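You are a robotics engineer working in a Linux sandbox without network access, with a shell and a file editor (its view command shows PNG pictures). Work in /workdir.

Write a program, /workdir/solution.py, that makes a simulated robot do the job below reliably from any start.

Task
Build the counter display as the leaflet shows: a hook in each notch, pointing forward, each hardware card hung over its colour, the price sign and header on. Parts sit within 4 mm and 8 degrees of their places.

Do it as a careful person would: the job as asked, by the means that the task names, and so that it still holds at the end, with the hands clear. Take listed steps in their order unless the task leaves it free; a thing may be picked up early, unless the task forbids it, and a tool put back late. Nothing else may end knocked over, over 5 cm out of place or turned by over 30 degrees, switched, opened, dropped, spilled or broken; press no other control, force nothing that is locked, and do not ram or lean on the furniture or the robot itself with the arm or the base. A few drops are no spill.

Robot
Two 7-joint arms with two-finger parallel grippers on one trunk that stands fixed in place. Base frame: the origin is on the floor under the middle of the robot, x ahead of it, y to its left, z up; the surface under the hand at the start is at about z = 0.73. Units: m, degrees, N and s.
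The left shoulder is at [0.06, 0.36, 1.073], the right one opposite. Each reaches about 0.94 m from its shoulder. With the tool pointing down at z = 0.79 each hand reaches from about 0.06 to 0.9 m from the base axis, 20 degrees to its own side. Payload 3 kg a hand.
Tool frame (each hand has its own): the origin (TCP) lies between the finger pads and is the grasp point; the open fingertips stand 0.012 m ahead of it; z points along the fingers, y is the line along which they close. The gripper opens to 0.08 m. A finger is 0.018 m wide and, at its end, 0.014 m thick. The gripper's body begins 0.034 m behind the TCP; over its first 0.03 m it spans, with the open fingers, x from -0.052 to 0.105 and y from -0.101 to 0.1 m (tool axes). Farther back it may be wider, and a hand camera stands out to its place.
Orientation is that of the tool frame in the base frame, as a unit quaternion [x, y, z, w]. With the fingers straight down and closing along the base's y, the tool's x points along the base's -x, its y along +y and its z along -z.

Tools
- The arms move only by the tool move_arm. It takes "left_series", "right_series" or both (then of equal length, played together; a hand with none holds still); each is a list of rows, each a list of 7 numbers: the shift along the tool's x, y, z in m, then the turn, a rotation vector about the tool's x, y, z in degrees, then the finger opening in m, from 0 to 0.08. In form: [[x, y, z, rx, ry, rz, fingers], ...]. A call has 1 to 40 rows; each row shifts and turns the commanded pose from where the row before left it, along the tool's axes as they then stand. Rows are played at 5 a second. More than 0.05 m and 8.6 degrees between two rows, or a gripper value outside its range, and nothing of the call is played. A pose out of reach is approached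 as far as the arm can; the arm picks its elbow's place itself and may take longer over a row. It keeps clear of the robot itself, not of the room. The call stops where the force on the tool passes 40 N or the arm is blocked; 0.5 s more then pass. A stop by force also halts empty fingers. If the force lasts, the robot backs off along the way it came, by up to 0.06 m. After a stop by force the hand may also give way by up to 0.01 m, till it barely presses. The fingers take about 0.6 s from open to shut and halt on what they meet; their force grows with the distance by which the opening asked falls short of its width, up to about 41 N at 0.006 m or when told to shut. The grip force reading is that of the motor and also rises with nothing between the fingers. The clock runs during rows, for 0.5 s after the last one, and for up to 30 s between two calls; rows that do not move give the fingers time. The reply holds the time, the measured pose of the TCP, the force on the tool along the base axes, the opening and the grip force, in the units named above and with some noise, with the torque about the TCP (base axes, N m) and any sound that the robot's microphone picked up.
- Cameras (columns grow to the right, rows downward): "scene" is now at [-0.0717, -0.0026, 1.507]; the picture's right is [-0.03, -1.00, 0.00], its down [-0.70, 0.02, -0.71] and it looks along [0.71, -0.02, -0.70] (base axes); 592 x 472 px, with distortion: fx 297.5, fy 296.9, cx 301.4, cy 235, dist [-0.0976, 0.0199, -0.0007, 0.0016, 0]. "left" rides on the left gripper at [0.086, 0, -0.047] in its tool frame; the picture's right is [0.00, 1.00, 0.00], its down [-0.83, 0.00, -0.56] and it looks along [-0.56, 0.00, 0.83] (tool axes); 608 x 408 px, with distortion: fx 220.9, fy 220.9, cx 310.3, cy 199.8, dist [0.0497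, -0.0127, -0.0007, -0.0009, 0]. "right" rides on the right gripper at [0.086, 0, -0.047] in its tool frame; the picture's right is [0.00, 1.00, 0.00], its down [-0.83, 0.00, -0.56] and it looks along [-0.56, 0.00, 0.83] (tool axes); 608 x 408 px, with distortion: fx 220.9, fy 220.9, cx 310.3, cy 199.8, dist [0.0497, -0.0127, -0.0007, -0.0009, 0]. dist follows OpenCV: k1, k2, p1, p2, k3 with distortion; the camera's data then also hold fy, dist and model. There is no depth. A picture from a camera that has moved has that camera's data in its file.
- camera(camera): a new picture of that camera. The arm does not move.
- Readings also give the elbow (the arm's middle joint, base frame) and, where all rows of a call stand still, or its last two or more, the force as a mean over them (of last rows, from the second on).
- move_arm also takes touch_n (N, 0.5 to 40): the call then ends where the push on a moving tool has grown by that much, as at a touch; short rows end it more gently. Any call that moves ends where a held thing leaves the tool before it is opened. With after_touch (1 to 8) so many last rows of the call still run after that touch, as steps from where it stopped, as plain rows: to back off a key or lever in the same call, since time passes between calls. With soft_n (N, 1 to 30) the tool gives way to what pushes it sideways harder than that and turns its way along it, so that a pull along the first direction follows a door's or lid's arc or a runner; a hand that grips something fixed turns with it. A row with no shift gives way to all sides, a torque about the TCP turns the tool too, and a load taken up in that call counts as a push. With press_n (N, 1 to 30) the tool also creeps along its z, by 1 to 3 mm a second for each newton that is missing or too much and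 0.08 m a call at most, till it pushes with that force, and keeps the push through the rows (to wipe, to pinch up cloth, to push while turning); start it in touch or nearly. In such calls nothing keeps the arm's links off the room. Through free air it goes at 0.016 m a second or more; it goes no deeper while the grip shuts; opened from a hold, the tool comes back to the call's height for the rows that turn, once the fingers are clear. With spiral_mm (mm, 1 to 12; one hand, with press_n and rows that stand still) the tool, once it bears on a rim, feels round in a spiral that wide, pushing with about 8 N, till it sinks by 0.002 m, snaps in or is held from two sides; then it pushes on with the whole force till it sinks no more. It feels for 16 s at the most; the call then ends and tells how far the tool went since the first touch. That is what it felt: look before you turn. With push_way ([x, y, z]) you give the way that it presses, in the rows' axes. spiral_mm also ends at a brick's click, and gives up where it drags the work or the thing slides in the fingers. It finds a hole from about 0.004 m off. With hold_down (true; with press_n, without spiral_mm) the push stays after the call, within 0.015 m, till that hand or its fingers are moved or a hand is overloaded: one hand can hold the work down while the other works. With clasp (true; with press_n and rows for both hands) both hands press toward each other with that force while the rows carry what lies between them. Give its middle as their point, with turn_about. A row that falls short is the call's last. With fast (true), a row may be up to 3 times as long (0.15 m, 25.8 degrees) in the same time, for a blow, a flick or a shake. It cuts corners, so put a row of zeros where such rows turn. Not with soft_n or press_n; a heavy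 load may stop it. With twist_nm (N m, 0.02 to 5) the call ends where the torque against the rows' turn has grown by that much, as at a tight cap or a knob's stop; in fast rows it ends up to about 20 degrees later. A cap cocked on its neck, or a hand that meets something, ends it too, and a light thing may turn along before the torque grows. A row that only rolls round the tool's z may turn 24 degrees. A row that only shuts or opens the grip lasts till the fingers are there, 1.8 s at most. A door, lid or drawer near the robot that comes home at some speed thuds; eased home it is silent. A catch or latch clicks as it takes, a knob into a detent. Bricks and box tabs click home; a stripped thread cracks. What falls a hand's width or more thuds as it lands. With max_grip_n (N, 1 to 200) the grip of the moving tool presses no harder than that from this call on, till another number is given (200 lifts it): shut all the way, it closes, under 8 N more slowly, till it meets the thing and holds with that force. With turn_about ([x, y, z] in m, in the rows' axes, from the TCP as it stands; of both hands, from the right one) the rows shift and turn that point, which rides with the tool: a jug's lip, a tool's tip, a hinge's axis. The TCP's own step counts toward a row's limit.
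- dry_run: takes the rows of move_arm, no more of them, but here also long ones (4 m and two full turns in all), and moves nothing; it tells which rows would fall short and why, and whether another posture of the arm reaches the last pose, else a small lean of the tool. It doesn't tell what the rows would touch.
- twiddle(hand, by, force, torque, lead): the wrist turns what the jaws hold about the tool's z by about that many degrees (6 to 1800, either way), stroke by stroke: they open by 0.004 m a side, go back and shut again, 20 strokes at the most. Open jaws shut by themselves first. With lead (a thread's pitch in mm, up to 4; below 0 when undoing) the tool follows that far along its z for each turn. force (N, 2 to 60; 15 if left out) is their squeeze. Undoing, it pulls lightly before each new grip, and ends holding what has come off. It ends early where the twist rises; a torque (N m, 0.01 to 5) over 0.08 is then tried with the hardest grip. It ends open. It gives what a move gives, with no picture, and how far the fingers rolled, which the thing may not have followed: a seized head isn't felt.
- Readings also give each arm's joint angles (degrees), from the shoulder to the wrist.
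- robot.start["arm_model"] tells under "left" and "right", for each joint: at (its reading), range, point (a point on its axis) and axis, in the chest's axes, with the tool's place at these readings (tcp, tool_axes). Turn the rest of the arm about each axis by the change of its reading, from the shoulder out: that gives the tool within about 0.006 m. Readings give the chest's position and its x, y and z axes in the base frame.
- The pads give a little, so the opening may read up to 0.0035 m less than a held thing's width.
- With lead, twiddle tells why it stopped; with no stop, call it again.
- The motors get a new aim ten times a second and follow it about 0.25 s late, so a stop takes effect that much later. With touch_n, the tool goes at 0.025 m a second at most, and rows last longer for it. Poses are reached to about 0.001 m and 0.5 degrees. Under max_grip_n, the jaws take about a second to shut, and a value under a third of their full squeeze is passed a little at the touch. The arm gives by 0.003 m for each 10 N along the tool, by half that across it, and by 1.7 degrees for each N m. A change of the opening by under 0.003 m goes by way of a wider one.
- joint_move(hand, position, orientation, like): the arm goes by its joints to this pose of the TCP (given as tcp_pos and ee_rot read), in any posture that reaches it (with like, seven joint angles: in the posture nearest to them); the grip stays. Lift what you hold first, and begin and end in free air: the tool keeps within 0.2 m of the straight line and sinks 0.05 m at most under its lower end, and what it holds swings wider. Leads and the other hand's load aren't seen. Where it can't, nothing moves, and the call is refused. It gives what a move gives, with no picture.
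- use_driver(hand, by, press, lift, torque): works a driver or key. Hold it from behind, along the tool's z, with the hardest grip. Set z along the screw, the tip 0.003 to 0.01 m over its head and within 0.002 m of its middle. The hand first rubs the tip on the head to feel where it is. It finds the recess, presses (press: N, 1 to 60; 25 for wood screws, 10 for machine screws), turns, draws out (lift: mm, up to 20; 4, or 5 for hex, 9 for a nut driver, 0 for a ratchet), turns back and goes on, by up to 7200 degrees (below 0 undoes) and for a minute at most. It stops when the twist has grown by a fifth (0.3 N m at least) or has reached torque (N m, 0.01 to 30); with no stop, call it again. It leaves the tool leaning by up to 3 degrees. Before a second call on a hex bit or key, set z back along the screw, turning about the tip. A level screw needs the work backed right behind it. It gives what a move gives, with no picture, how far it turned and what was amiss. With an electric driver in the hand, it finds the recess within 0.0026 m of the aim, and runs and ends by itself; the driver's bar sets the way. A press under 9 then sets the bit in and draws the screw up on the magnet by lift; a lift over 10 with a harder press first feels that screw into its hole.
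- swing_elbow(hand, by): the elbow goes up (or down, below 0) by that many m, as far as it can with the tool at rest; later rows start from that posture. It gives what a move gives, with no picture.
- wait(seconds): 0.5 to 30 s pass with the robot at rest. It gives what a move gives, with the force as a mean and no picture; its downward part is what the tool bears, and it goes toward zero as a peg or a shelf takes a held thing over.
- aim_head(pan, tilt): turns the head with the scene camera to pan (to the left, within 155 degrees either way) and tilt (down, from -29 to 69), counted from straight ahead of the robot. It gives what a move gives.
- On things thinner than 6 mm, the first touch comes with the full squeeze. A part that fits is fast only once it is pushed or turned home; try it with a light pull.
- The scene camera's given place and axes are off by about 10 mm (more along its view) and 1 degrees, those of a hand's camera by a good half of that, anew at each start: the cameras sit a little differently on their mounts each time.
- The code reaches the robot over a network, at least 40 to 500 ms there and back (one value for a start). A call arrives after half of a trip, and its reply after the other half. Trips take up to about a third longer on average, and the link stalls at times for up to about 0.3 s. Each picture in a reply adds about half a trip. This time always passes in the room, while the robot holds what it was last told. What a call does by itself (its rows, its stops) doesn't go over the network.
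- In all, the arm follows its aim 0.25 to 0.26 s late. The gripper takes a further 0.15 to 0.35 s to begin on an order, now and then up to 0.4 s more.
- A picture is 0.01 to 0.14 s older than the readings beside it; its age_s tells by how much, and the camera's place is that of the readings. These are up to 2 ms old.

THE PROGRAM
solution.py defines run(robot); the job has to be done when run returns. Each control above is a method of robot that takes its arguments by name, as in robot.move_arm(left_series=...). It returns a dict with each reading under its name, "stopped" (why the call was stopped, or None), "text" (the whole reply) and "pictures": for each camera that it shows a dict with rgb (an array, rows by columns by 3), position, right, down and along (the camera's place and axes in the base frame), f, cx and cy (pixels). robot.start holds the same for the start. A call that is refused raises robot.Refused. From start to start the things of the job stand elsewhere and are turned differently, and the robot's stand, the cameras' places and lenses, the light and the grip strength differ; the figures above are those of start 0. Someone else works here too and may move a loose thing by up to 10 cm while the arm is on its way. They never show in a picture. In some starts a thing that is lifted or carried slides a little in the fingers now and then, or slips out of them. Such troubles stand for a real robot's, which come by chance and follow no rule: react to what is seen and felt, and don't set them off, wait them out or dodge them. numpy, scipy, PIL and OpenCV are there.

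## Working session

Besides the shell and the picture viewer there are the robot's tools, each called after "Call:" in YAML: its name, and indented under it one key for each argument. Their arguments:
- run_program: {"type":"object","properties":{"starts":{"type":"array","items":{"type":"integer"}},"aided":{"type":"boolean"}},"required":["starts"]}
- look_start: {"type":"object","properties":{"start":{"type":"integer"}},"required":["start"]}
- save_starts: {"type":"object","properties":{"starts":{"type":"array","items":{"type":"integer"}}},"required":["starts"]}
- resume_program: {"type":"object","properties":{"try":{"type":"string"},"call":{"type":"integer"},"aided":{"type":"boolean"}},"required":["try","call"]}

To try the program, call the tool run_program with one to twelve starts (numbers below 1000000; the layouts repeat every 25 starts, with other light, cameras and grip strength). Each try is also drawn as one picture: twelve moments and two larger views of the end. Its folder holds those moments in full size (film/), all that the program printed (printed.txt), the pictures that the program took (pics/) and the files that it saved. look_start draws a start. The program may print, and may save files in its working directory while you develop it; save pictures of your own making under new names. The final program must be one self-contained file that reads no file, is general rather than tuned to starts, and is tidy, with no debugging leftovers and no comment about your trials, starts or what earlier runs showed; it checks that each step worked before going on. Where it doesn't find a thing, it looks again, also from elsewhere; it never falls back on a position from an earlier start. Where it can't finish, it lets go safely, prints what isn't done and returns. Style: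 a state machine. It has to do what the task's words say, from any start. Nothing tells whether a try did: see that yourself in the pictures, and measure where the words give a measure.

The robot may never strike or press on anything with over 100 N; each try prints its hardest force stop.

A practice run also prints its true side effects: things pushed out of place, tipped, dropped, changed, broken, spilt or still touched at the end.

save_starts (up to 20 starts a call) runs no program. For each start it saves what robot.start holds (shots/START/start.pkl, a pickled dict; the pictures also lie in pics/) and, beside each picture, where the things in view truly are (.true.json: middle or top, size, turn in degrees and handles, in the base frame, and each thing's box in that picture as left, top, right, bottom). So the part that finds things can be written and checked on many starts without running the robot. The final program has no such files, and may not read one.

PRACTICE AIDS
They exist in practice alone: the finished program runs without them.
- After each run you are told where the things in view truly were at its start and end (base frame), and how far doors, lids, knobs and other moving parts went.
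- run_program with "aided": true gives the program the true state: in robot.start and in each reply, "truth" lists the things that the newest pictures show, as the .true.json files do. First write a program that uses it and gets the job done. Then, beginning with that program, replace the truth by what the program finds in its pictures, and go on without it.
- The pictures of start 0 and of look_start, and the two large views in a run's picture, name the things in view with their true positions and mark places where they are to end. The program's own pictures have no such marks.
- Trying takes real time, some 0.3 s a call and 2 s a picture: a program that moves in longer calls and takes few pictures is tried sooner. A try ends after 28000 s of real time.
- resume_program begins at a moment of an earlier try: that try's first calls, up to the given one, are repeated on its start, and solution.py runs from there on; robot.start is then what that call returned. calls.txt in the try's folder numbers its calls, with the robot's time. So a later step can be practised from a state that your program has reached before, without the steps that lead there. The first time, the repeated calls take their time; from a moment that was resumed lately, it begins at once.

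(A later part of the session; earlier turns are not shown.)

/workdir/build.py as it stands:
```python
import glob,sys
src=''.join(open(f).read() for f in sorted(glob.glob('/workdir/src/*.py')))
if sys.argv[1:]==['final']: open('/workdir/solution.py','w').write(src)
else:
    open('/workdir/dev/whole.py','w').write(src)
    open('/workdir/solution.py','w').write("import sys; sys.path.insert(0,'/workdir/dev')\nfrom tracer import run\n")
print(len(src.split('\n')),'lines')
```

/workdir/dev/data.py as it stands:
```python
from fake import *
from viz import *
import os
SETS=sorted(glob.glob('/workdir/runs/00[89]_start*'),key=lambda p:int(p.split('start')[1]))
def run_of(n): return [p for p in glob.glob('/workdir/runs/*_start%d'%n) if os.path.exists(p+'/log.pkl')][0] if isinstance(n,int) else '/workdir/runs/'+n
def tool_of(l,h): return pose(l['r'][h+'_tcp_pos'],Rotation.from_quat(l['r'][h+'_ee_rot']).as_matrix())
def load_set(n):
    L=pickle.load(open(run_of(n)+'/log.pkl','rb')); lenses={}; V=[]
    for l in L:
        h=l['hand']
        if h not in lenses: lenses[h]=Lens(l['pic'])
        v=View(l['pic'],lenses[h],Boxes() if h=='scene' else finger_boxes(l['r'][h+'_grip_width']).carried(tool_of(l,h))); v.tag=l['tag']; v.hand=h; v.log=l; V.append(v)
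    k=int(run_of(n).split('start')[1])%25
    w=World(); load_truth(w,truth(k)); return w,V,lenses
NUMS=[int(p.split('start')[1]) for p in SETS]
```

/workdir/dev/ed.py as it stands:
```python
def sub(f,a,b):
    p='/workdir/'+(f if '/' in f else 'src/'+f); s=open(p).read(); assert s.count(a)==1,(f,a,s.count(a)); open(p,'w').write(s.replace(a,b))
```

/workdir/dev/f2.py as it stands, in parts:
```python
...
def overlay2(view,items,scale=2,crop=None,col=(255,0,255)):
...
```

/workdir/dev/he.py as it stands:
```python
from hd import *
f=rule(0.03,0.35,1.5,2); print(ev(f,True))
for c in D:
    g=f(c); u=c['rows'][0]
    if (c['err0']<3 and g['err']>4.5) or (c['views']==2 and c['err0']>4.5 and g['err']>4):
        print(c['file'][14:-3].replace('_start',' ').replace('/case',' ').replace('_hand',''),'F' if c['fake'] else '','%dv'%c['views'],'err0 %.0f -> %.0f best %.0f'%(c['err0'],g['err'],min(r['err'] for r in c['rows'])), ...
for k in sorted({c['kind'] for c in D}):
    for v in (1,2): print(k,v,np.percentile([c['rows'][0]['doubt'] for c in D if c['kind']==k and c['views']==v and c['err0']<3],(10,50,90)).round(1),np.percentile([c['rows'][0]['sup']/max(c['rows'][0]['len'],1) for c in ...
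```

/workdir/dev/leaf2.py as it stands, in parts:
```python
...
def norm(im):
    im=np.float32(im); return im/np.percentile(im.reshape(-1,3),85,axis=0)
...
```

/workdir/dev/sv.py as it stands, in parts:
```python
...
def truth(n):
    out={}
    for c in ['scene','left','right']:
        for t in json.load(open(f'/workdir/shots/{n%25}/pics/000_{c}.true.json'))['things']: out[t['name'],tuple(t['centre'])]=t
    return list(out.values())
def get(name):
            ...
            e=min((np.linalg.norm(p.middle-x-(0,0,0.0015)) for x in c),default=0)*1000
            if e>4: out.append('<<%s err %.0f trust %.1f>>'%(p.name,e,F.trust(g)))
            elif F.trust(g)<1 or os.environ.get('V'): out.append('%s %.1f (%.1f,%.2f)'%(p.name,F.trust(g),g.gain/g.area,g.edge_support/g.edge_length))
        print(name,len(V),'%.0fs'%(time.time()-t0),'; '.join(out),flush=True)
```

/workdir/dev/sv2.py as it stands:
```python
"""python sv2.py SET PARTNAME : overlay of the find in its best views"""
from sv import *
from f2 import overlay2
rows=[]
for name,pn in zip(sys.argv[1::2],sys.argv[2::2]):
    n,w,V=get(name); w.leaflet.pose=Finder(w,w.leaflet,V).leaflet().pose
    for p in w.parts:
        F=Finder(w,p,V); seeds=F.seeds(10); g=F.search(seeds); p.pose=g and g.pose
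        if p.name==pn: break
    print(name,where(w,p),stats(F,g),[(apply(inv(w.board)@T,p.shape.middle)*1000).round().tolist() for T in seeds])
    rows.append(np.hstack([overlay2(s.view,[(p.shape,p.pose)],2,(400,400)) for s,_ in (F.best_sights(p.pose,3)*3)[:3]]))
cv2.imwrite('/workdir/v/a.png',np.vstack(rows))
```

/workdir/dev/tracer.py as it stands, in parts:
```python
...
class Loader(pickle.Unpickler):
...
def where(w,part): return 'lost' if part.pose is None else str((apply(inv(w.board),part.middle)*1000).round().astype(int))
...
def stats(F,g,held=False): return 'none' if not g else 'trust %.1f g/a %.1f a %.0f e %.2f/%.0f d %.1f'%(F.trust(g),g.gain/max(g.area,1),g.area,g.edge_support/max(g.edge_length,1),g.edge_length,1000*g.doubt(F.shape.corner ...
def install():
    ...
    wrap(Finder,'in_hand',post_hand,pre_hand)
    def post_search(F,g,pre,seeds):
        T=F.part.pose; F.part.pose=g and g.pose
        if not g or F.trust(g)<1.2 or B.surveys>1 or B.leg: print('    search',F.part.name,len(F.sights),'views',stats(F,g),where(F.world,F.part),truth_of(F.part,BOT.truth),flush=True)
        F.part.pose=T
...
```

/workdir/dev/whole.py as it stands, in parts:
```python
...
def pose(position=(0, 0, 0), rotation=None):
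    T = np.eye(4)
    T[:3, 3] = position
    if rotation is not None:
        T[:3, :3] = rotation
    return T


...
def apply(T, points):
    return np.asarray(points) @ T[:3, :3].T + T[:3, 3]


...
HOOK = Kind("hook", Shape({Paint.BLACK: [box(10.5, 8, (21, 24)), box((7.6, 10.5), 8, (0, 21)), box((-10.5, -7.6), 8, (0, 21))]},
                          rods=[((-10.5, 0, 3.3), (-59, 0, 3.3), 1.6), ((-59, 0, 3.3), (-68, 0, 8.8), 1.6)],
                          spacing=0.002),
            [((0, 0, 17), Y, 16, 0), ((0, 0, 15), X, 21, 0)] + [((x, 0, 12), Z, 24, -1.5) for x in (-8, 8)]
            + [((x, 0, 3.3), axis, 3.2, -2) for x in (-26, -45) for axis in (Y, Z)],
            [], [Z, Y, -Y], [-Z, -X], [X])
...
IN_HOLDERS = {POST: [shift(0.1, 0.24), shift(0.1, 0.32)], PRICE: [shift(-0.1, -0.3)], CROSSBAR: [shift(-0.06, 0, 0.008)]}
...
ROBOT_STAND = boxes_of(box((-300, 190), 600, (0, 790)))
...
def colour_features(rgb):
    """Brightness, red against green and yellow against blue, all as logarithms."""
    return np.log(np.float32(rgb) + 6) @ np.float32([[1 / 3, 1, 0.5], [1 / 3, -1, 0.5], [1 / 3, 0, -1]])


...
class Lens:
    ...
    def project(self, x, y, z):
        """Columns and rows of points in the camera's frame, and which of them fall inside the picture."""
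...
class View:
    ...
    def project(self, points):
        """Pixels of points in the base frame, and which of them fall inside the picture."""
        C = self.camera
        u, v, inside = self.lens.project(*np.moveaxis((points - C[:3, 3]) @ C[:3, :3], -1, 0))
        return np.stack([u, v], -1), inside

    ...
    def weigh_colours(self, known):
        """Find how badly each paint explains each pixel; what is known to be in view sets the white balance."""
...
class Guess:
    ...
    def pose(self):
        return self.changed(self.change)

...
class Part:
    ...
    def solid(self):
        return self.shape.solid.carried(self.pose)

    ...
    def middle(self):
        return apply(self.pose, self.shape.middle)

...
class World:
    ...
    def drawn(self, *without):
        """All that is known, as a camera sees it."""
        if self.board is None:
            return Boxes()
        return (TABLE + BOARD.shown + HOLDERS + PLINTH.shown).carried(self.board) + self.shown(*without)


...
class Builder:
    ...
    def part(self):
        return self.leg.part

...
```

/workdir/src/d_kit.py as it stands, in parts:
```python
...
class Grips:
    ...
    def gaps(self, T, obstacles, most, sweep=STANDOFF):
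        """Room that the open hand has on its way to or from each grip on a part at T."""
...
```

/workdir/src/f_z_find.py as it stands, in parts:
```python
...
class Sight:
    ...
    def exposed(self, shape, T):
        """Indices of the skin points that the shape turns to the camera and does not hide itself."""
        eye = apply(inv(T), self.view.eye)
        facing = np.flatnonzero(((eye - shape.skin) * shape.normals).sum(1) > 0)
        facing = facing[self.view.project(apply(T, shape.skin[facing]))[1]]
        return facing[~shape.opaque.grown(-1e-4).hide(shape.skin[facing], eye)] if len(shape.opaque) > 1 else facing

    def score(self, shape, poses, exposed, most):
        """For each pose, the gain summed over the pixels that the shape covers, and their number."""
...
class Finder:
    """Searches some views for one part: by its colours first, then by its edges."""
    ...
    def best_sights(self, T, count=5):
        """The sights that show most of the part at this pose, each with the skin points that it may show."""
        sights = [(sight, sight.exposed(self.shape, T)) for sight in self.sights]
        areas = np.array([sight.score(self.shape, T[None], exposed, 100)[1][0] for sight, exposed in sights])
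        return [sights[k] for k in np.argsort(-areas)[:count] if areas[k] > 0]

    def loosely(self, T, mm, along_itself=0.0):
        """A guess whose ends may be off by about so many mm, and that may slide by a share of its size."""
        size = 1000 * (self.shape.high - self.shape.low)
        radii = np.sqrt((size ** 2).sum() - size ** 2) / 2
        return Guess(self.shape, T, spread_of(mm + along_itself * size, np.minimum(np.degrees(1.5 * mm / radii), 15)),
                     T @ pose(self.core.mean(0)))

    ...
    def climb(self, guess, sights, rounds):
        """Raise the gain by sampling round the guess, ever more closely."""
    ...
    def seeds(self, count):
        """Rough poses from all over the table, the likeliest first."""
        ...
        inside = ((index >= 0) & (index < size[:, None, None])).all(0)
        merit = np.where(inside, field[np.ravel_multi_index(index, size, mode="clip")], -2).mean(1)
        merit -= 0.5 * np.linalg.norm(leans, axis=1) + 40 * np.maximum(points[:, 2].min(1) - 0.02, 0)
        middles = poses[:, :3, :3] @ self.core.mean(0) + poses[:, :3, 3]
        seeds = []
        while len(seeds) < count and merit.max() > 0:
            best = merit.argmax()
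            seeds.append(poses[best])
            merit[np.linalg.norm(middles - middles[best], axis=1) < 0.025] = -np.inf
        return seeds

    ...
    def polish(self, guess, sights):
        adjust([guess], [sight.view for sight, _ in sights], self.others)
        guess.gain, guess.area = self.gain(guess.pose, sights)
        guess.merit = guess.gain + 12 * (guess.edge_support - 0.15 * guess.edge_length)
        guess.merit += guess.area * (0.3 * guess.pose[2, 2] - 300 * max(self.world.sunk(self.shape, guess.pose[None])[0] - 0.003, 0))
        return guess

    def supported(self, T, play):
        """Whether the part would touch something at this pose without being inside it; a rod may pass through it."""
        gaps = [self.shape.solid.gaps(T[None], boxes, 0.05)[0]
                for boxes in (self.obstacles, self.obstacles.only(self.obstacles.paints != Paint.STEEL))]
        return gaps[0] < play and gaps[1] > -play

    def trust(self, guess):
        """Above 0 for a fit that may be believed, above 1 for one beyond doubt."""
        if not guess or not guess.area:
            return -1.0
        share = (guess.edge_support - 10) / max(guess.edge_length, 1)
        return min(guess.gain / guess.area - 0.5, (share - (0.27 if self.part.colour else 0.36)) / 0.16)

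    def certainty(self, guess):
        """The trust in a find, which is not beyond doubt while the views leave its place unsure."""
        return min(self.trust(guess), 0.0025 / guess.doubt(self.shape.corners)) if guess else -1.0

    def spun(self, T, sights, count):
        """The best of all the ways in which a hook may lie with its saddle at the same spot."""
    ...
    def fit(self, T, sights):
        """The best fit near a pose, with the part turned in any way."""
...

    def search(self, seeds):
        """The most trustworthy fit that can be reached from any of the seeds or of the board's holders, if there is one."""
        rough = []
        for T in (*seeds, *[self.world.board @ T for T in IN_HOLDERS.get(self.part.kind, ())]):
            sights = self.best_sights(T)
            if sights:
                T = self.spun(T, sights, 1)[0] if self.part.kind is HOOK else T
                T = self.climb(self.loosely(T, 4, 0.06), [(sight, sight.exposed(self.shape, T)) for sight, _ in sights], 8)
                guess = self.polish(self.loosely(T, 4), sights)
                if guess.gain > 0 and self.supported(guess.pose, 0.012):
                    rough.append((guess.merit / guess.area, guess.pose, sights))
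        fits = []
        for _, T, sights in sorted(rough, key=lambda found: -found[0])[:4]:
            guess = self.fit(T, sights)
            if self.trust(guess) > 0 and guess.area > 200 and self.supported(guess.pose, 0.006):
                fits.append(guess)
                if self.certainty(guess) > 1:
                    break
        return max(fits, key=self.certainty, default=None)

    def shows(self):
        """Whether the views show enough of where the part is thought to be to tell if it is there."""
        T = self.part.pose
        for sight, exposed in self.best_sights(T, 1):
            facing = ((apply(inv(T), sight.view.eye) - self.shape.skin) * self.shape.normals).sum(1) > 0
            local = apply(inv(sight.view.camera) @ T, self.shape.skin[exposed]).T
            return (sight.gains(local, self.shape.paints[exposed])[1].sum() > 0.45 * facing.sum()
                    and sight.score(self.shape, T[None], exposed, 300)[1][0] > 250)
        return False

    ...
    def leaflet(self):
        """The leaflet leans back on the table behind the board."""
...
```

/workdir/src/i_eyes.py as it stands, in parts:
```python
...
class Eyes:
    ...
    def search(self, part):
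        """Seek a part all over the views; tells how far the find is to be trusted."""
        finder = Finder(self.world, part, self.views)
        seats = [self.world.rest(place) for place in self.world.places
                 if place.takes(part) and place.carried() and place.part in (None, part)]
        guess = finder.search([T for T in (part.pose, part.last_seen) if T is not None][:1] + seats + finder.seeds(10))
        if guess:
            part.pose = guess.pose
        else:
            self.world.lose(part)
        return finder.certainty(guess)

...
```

```bash
cd /workdir/dev && cat > sv5.py <<'E'
from sv import *
from f2 import overlay2
n,w,V=get('015_start51'); w.leaflet.pose=Finder(w,w.leaflet,V).leaflet().pose
for p in w.parts:
    F=Finder(w,p,V)
    if p.kind is PRICE: break
    g=F.search(F.seeds(10)); p.pose=g and g.pose
T=w.board@IN_HOLDERS[PRICE][0]; S=F.best_sights(T); g=F.polish(F.loosely(T,4),S); print(stats(F,g))
for s,ex in S:
    v=s.view; px=v.project(apply(T,p.shape.skin[ex]))[0].astype(int); f=colour_features(v.rgb)[px[:,1],px[:,0]]
    v.weigh_colours(w.drawn())
    print(np.round(s.score(p.shape,T[None],ex,2000),0).ravel(),'bal',v.lens.balance.round(2),'white',np.median(f[p.shape.paints[ex]==Paint.WHITE]-v.lens.balance,0).round(2).tolist())
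g2=F.search(F.seeds(10)); print(stats(F,g2))
cv2.imwrite('/workdir/v/a.png',np.vstack([np.hstack([overlay2(s.view,[(p.shape,P)],2,(400,300)) for s,_ in (F.best_sights(P,3)*3)[:3]]) for P in (T,g2.pose)]))
print(MIDDLES[Paint.WHITE].tolist())
E
python sv5.py
```

```text
trust -0.1 g/a 0.4 a 4031 e 0.73/841 d 0.7
[1942.  889.] bal [ 0.29 -0.13 -0.21] white [4.78000020980835, 0.09000000357627869, 0.20999999344348907]
[2162.  930.] bal [ 0.49 -0.16 -0.21] white [4.519999980926514, 0.07000000029802322, 0.1599999964237213]
[-1163.   855.] bal [ 0.1  -0.12 -0.16] white [4.739999771118164, 0.2199999988079071, 0.4300000071525574]
[-198.  691.] bal [-0.03  0.02  0.1 ] white [5.409999847412109, -0.029999999329447746, -0.10000000149011612]
[-1249.   654.] bal [ 0.41 -0.14 -0.2 ] white [4.460000038146973, 0.20000000298023224, 0.4000000059604645]
trust 1.0 g/a 1.5 a 270 e 0.91/149 d 5.1
[5.045760631561279, 0.04140281677246094, 0.15438079833984375]
```

View /workdir/v/a.png

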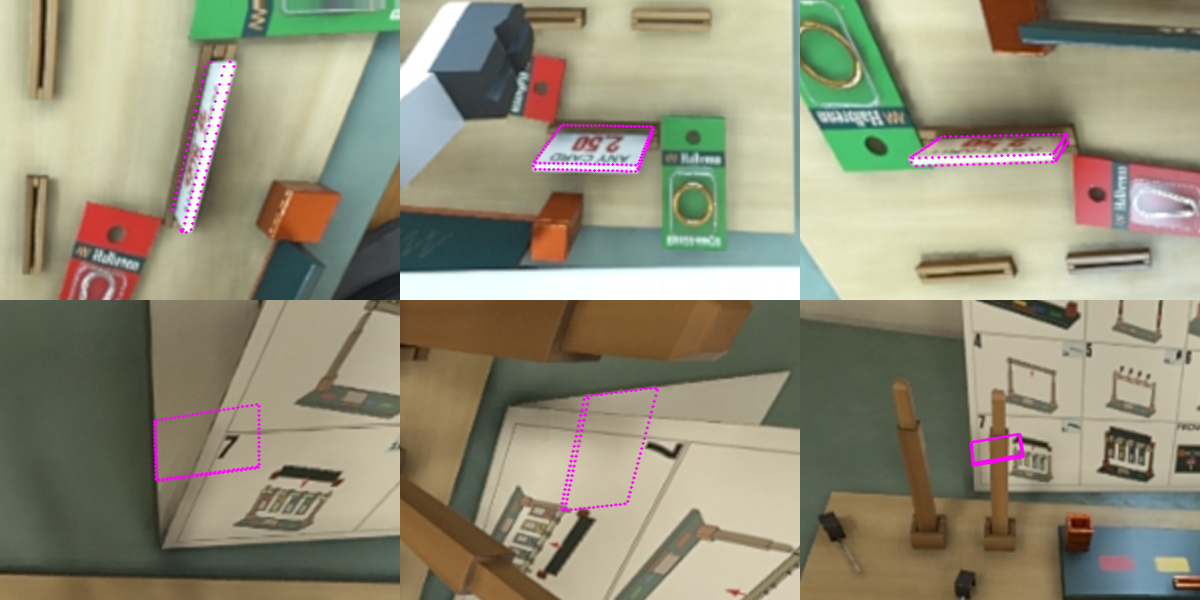

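```bash
cd /workdir/dev && python - <<'E'
from ed import sub
s=open('/workdir/src/f_z_find.py').read()
a=s.index('    def search(self'); b=s.index('    def shows(self)')
s=s[:a]+'''    def leads(self, likely):
        """Poses worth a close fit, with their sights: the likely ones that look right, then the best from all over the table."""
        for T in likely:
            sights = self.best_sights(T)
            if sights and self.trust(self.polish(self.loosely(T, 3), sights)) > 0:
                yield T, sights
        rough = []
        for T in likely + self.seeds(10):
            sights = self.best_sights(T)
            if sights:
                T = self.spun(T, sights, 1)[0] if self.part.kind is HOOK else T
                T = self.climb(self.loosely(T, 4, 0.06), [(sight, sight.exposed(self.shape, T)) for sight, _ in sights], 8)
                guess = self.polish(self.loosely(T, 4), sights)
                if guess.gain > 0 and self.supported(guess.pose, 0.012):
                    rough.append((guess.merit / guess.area, guess.pose, sights))
        yield from (found[1:] for found in sorted(rough, key=lambda found: -found[0])[:4])

    def search(self, likely=()):
        """The surest fit at one of the likely poses, in one of the board's holders or anywhere else, if there is one."""
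        fits = []
        for T, sights in self.leads([*likely, *[self.world.board @ T for T in IN_HOLDERS.get(self.part.kind, ())]]):
            guess = self.fit(T, sights)
            if self.trust(guess) > 0 and guess.area > 200 and self.supported(guess.pose, 0.006):
                fits.append(guess)
                if self.certainty(guess) > 1:
                    break
        return max(fits, key=self.certainty, default=None)

'''+s[b:]
open('/workdir/src/f_z_find.py','w').write(s)
sub('f_z_find.py','''        share = (guess.edge_support - 10) / max(guess.edge_length, 1)
        return min(guess.gain / guess.area - 0.5, (share - (0.27 if self.part.colour else 0.36)) / 0.16)''',
'''        by_edges = ((guess.edge_support - 10) / max(guess.edge_length, 1) - (0.27 if self.part.colour else 0.36)) / 0.16
        by_colours = guess.gain / guess.area - 0.5
        return min(by_edges, by_colours + min(guess.edge_length / 800, 0.7) * max(by_edges - 1, 0))''')
sub('i_eyes.py','+ seats + finder.seeds(10))','+ seats)')
sub('dev/sv.py','g=F.search(F.seeds(10))','g=F.search()')
sub('dev/sv.py',"elif F.trust(g)<1 or","elif F.certainty(g)<1 or")
sub('dev/sv.py',"(p.name,e,F.trust(g))","(p.name,e,F.certainty(g))")
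sub('dev/sv2.py','g=F.search(seeds)','g=F.search()')
sub('dev/tracer.py','def post_search(F,g,pre,seeds):','def post_search(F,g,pre,seeds=()):')
E
grep -n "search" mock.py; cd .. && python build.py && cd dev && (timeout 570 python sv.py part 0 2 > /tmp/sv1.log 2>&1 & timeout 570 python sv.py part 1 2 > /tmp/sv.log 2>&1; wait); cat /tmp/sv1.log /tmp/sv.log
```

```text
2749 lines
25 14 32s header 0.8 (1.2,0.55)
27 14 31s 
29 14 27s 
31 14 24s 
35 14 24s 
38 14 36s 
44 14 39s <<crossbar err 8 trust 0.4>>
48 14 27s 
011_start19 14 34s post 0.9 (3.7,0.51)
012_start43 14 46s post 1.0 (3.8,0.52); price sign 0.3 (0.5,0.62); hook 0.9 (3.5,0.52); hook 0.8 (3.0,0.50)
012_start54 14 25s 
012_start66 14 26s hook 0.7 (3.9,0.48)
015_start50 14 54s header 0.4 (0.9,0.46); post 0.5 (3.3,0.45); post 0.2 (3.6,0.40); hook 0.9 (3.2,0.51); hook 0.8 (3.6,0.50); hook 0.6 (2.8,0.47)
015_start53 14 24s 
015_start68 14 33s price sign 0.2 (1.0,0.40)
26 14 26s 
28 14 23s 
30 14 31s <<green card NONE>>; <<hook err 191 trust 0.4>>
33 14 25s 
36 14 27s <<hook err 4 trust 0.7>>
41 14 27s hook 1.0 (3.7,0.53)
46 14 29s 
011_start10 14 24s 
012_start32 14 27s 
012_start52 14 31s hook 0.6 (3.3,0.48)
012_start55 14 24s <<red card NONE>>
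012_start73 14 27s 
015_start51 14 26s price sign 0.6 (0.3,0.73)
015_start56 14 22s 
015_start80 14 51s post 0.9 (3.1,0.51); post 0.9 (3.8,0.50); hook 0.8 (3.3,0.50); hook 1.0 (1.5,0.52); hook 0.6 (3.9,0.47)
```

```bash
cd /workdir/dev && cat > sv5.py <<'E'
from sv import *
from f2 import overlay2
rows=[]
for name,pn in zip(sys.argv[1::2],sys.argv[2::2]):
    n,w,V=get(name); w.leaflet.pose=Finder(w,w.leaflet,V).leaflet().pose
    for p in w.parts:
        F=Finder(w,p,V)
        if p.name==pn: break
        g=F.search(); p.pose=g and g.pose
    print([(t['name'],t['centre'],t['yaw'],t['tilt']) for t in truth(n) if 'card' in t['name']])
    best=None
    for T,S in F.leads([]):
        g=F.fit(T,S); p.pose=g.pose; print(stats(F,g),p.middle.round(3).tolist(),F.supported(g.pose,0.006)); best=best or g
    rows.append(np.hstack([overlay2(s.view,[(p.shape,best.pose)],2,(400,300)) for s,_ in (F.best_sights(best.pose,3)*3)[:3]]))
cv2.imwrite('/workdir/v/a.png',np.vstack(rows))
E
python sv5.py 012_start55 "red card" 30 "green card"
```

```text
[('red hardware card', [0.823, -0.222, 0.772], -10.0, 47), ('yellow hardware card', [0.541, -0.244, 0.743], 13.0, 90), ('blue hardware card', [0.709, -0.189, 0.747], 0.0, 90), ('green hardware card', [0.909, -0.372, 0.743], -14.0, 90)]Traceback (most recent call last):
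  File "/workdir/dev/sv5.py", line 14, in <module>
    rows.append(np.hstack([overlay2(s.view,[(p.shape,best.pose)],2,(400,300)) for s,_ in (F.best_sights(best.pose,3)*3)[:3]]))
                                                                                                        ^^^^^^^^^
AttributeError: 'NoneType' object has no attribute 'pose'
```

View /workdir/v/a.png

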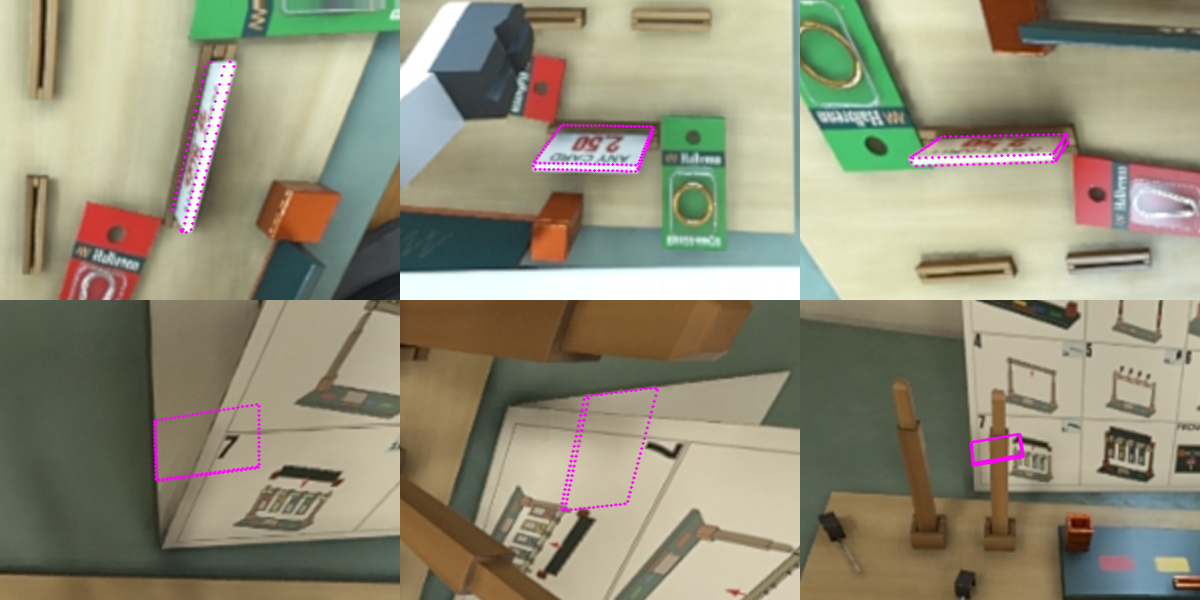

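```bash
cd /workdir/dev && cat > sv5.py <<'E'
from sv import *
from f2 import overlay2
rows=[]
for name,pn in zip(sys.argv[1::2],sys.argv[2::2]):
    n,w,V=get(name); w.leaflet.pose=Finder(w,w.leaflet,V).leaflet().pose
    for p in w.parts:
        F=Finder(w,p,V)
        if p.name==pn: break
        g=F.search(); p.pose=g and g.pose
    best=None
    for T in F.seeds(10):
        S=F.best_sights(T); m0=apply(T,p.shape.middle); T=F.climb(F.loosely(T,4,0.06),[(s,s.exposed(p.shape,T)) for s,_ in S],8); g=F.polish(F.loosely(T,4),S)
        p.pose=g.pose; print((m0*1000).round(),stats(F,g),p.middle.round(3).tolist(),'%.1f'%(1000*p.shape.solid.gaps(g.pose[None],F.obstacles,0.05)[0]),F.supported(g.pose,0.012)); best=best or g
    rows.append(np.hstack([overlay2(s.view,[(p.shape,best.pose)],2,(400,300)) for s,_ in (F.best_sights(best.pose,3)*3)[:3]]))
cv2.imwrite('/workdir/v/a.png',np.vstack(rows))
E
python sv5.py 012_start55 "red card" 30 "green card"
```

```text
[ 822. -199.  787.] trust -0.5 g/a -0.0 a 6039 e 0.21/1820 d 0.7 [0.822, -0.218, 0.789] -0.1 True
[ 812. -206.  748.] trust 0.4 g/a 1.2 a 6854 e 0.34/1528 d 0.7 [0.821, -0.208, 0.769] -19.5 False
[ 803. -169.  748.] trust -0.5 g/a 1.4 a 4125 e 0.20/594 d 4.0 [0.81, -0.188, 0.751] -15.7 False
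[ 808. -222.  791.] trust -2.4 g/a -1.9 a 7683 e 0.20/1671 d 0.7 [0.816, -0.213, 0.804] 2.7 True
[ 899. -363.  757.] trust -0.3 g/a 0.8 a 2976 e 0.22/1252 d 1.3 [0.893, -0.366, 0.755] -2.6 True
[ 893. -395.  776.] trust -1.7 g/a -1.2 a 2888 e 0.14/1161 d 1.2 [0.888, -0.4, 0.784] -3.0 True
```

View /workdir/v/a.png

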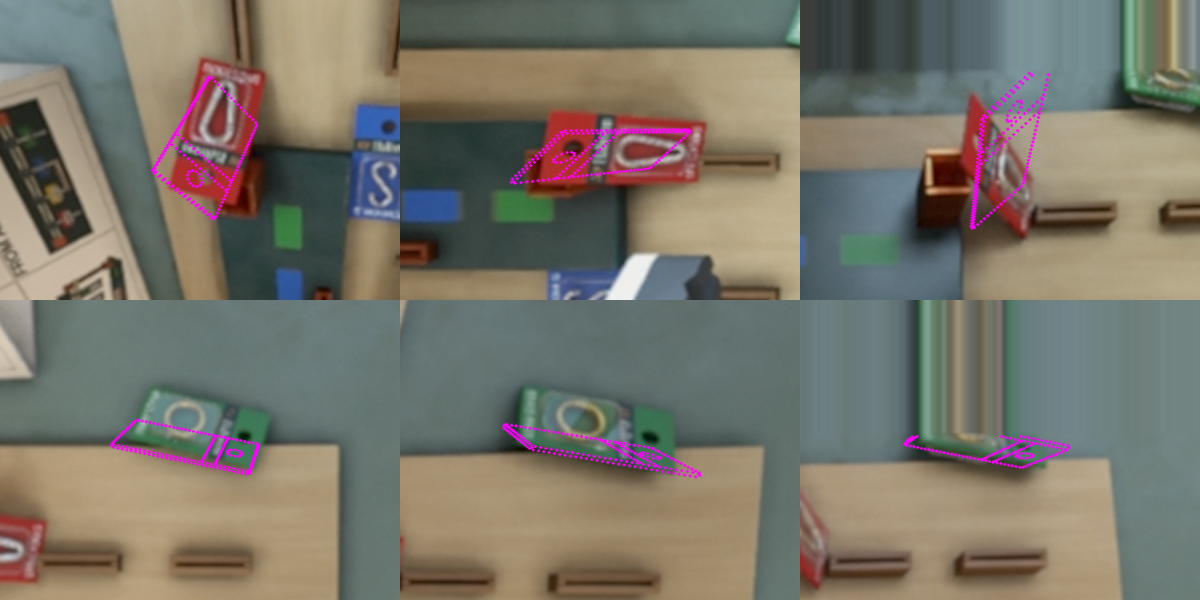

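```bash
cd /workdir/dev && python - <<'E'
from ed import sub
sub('f_z_find.py','''            merit[np.linalg.norm(middles - middles[best], axis=1) < 0.025] = -np.inf
''','''            near = np.linalg.norm(middles - middles[best], axis=1) < 0.025
            alike = np.abs((poses[near, :3, :3] * poses[best, :3, :3]).sum(1)).min(1) > 0.94
            merit[near] *= np.where(alike | (self.part.kind is HOOK), 0, 0.8)
''')
E
cd .. && python build.py && cd dev && (timeout 570 python sv.py 012_start55 015_start80 44 015_start50 > /tmp/sv1.log 2>&1 & timeout 570 python sv.py 30 25 015_start68 012_start43 > /tmp/sv.log 2>&1; wait); cat /tmp/sv1.log /tmp/sv.log
```

```text
2751 lines
012_start55 14 26s 
015_start80 14 54s post 1.0 (3.8,0.52); post 0.9 (3.0,0.51); hook 0.8 (3.3,0.50); hook 0.9 (1.6,0.51); hook 0.6 (3.8,0.47)
44 14 41s <<crossbar err 8 trust 0.3>>
015_start50 14 55s header 0.4 (0.9,0.46); post 0.5 (3.3,0.45); post 0.4 (3.8,0.42); hook 0.9 (3.2,0.51); hook 0.8 (3.6,0.50); hook 0.6 (2.8,0.47)
30 14 31s green card 0.9 (1.6,0.42); <<hook err 240 trust 0.2>>
25 14 30s header 0.8 (1.2,0.55)
015_start68 14 33s price sign 0.2 (1.0,0.40)
012_start43 14 48s post 1.0 (3.8,0.53); price sign 0.3 (0.5,0.62); hook 0.9 (3.5,0.52); hook 0.8 (3.0,0.50)
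```

```bash
cd /workdir && echo '{"troubles":14,"seconds":3600}' > dev/opts.json && rm -rf /tmp/src_bak12 && cp -r src /tmp/src_bak12
python build.py
```

```text
2751 lines
```

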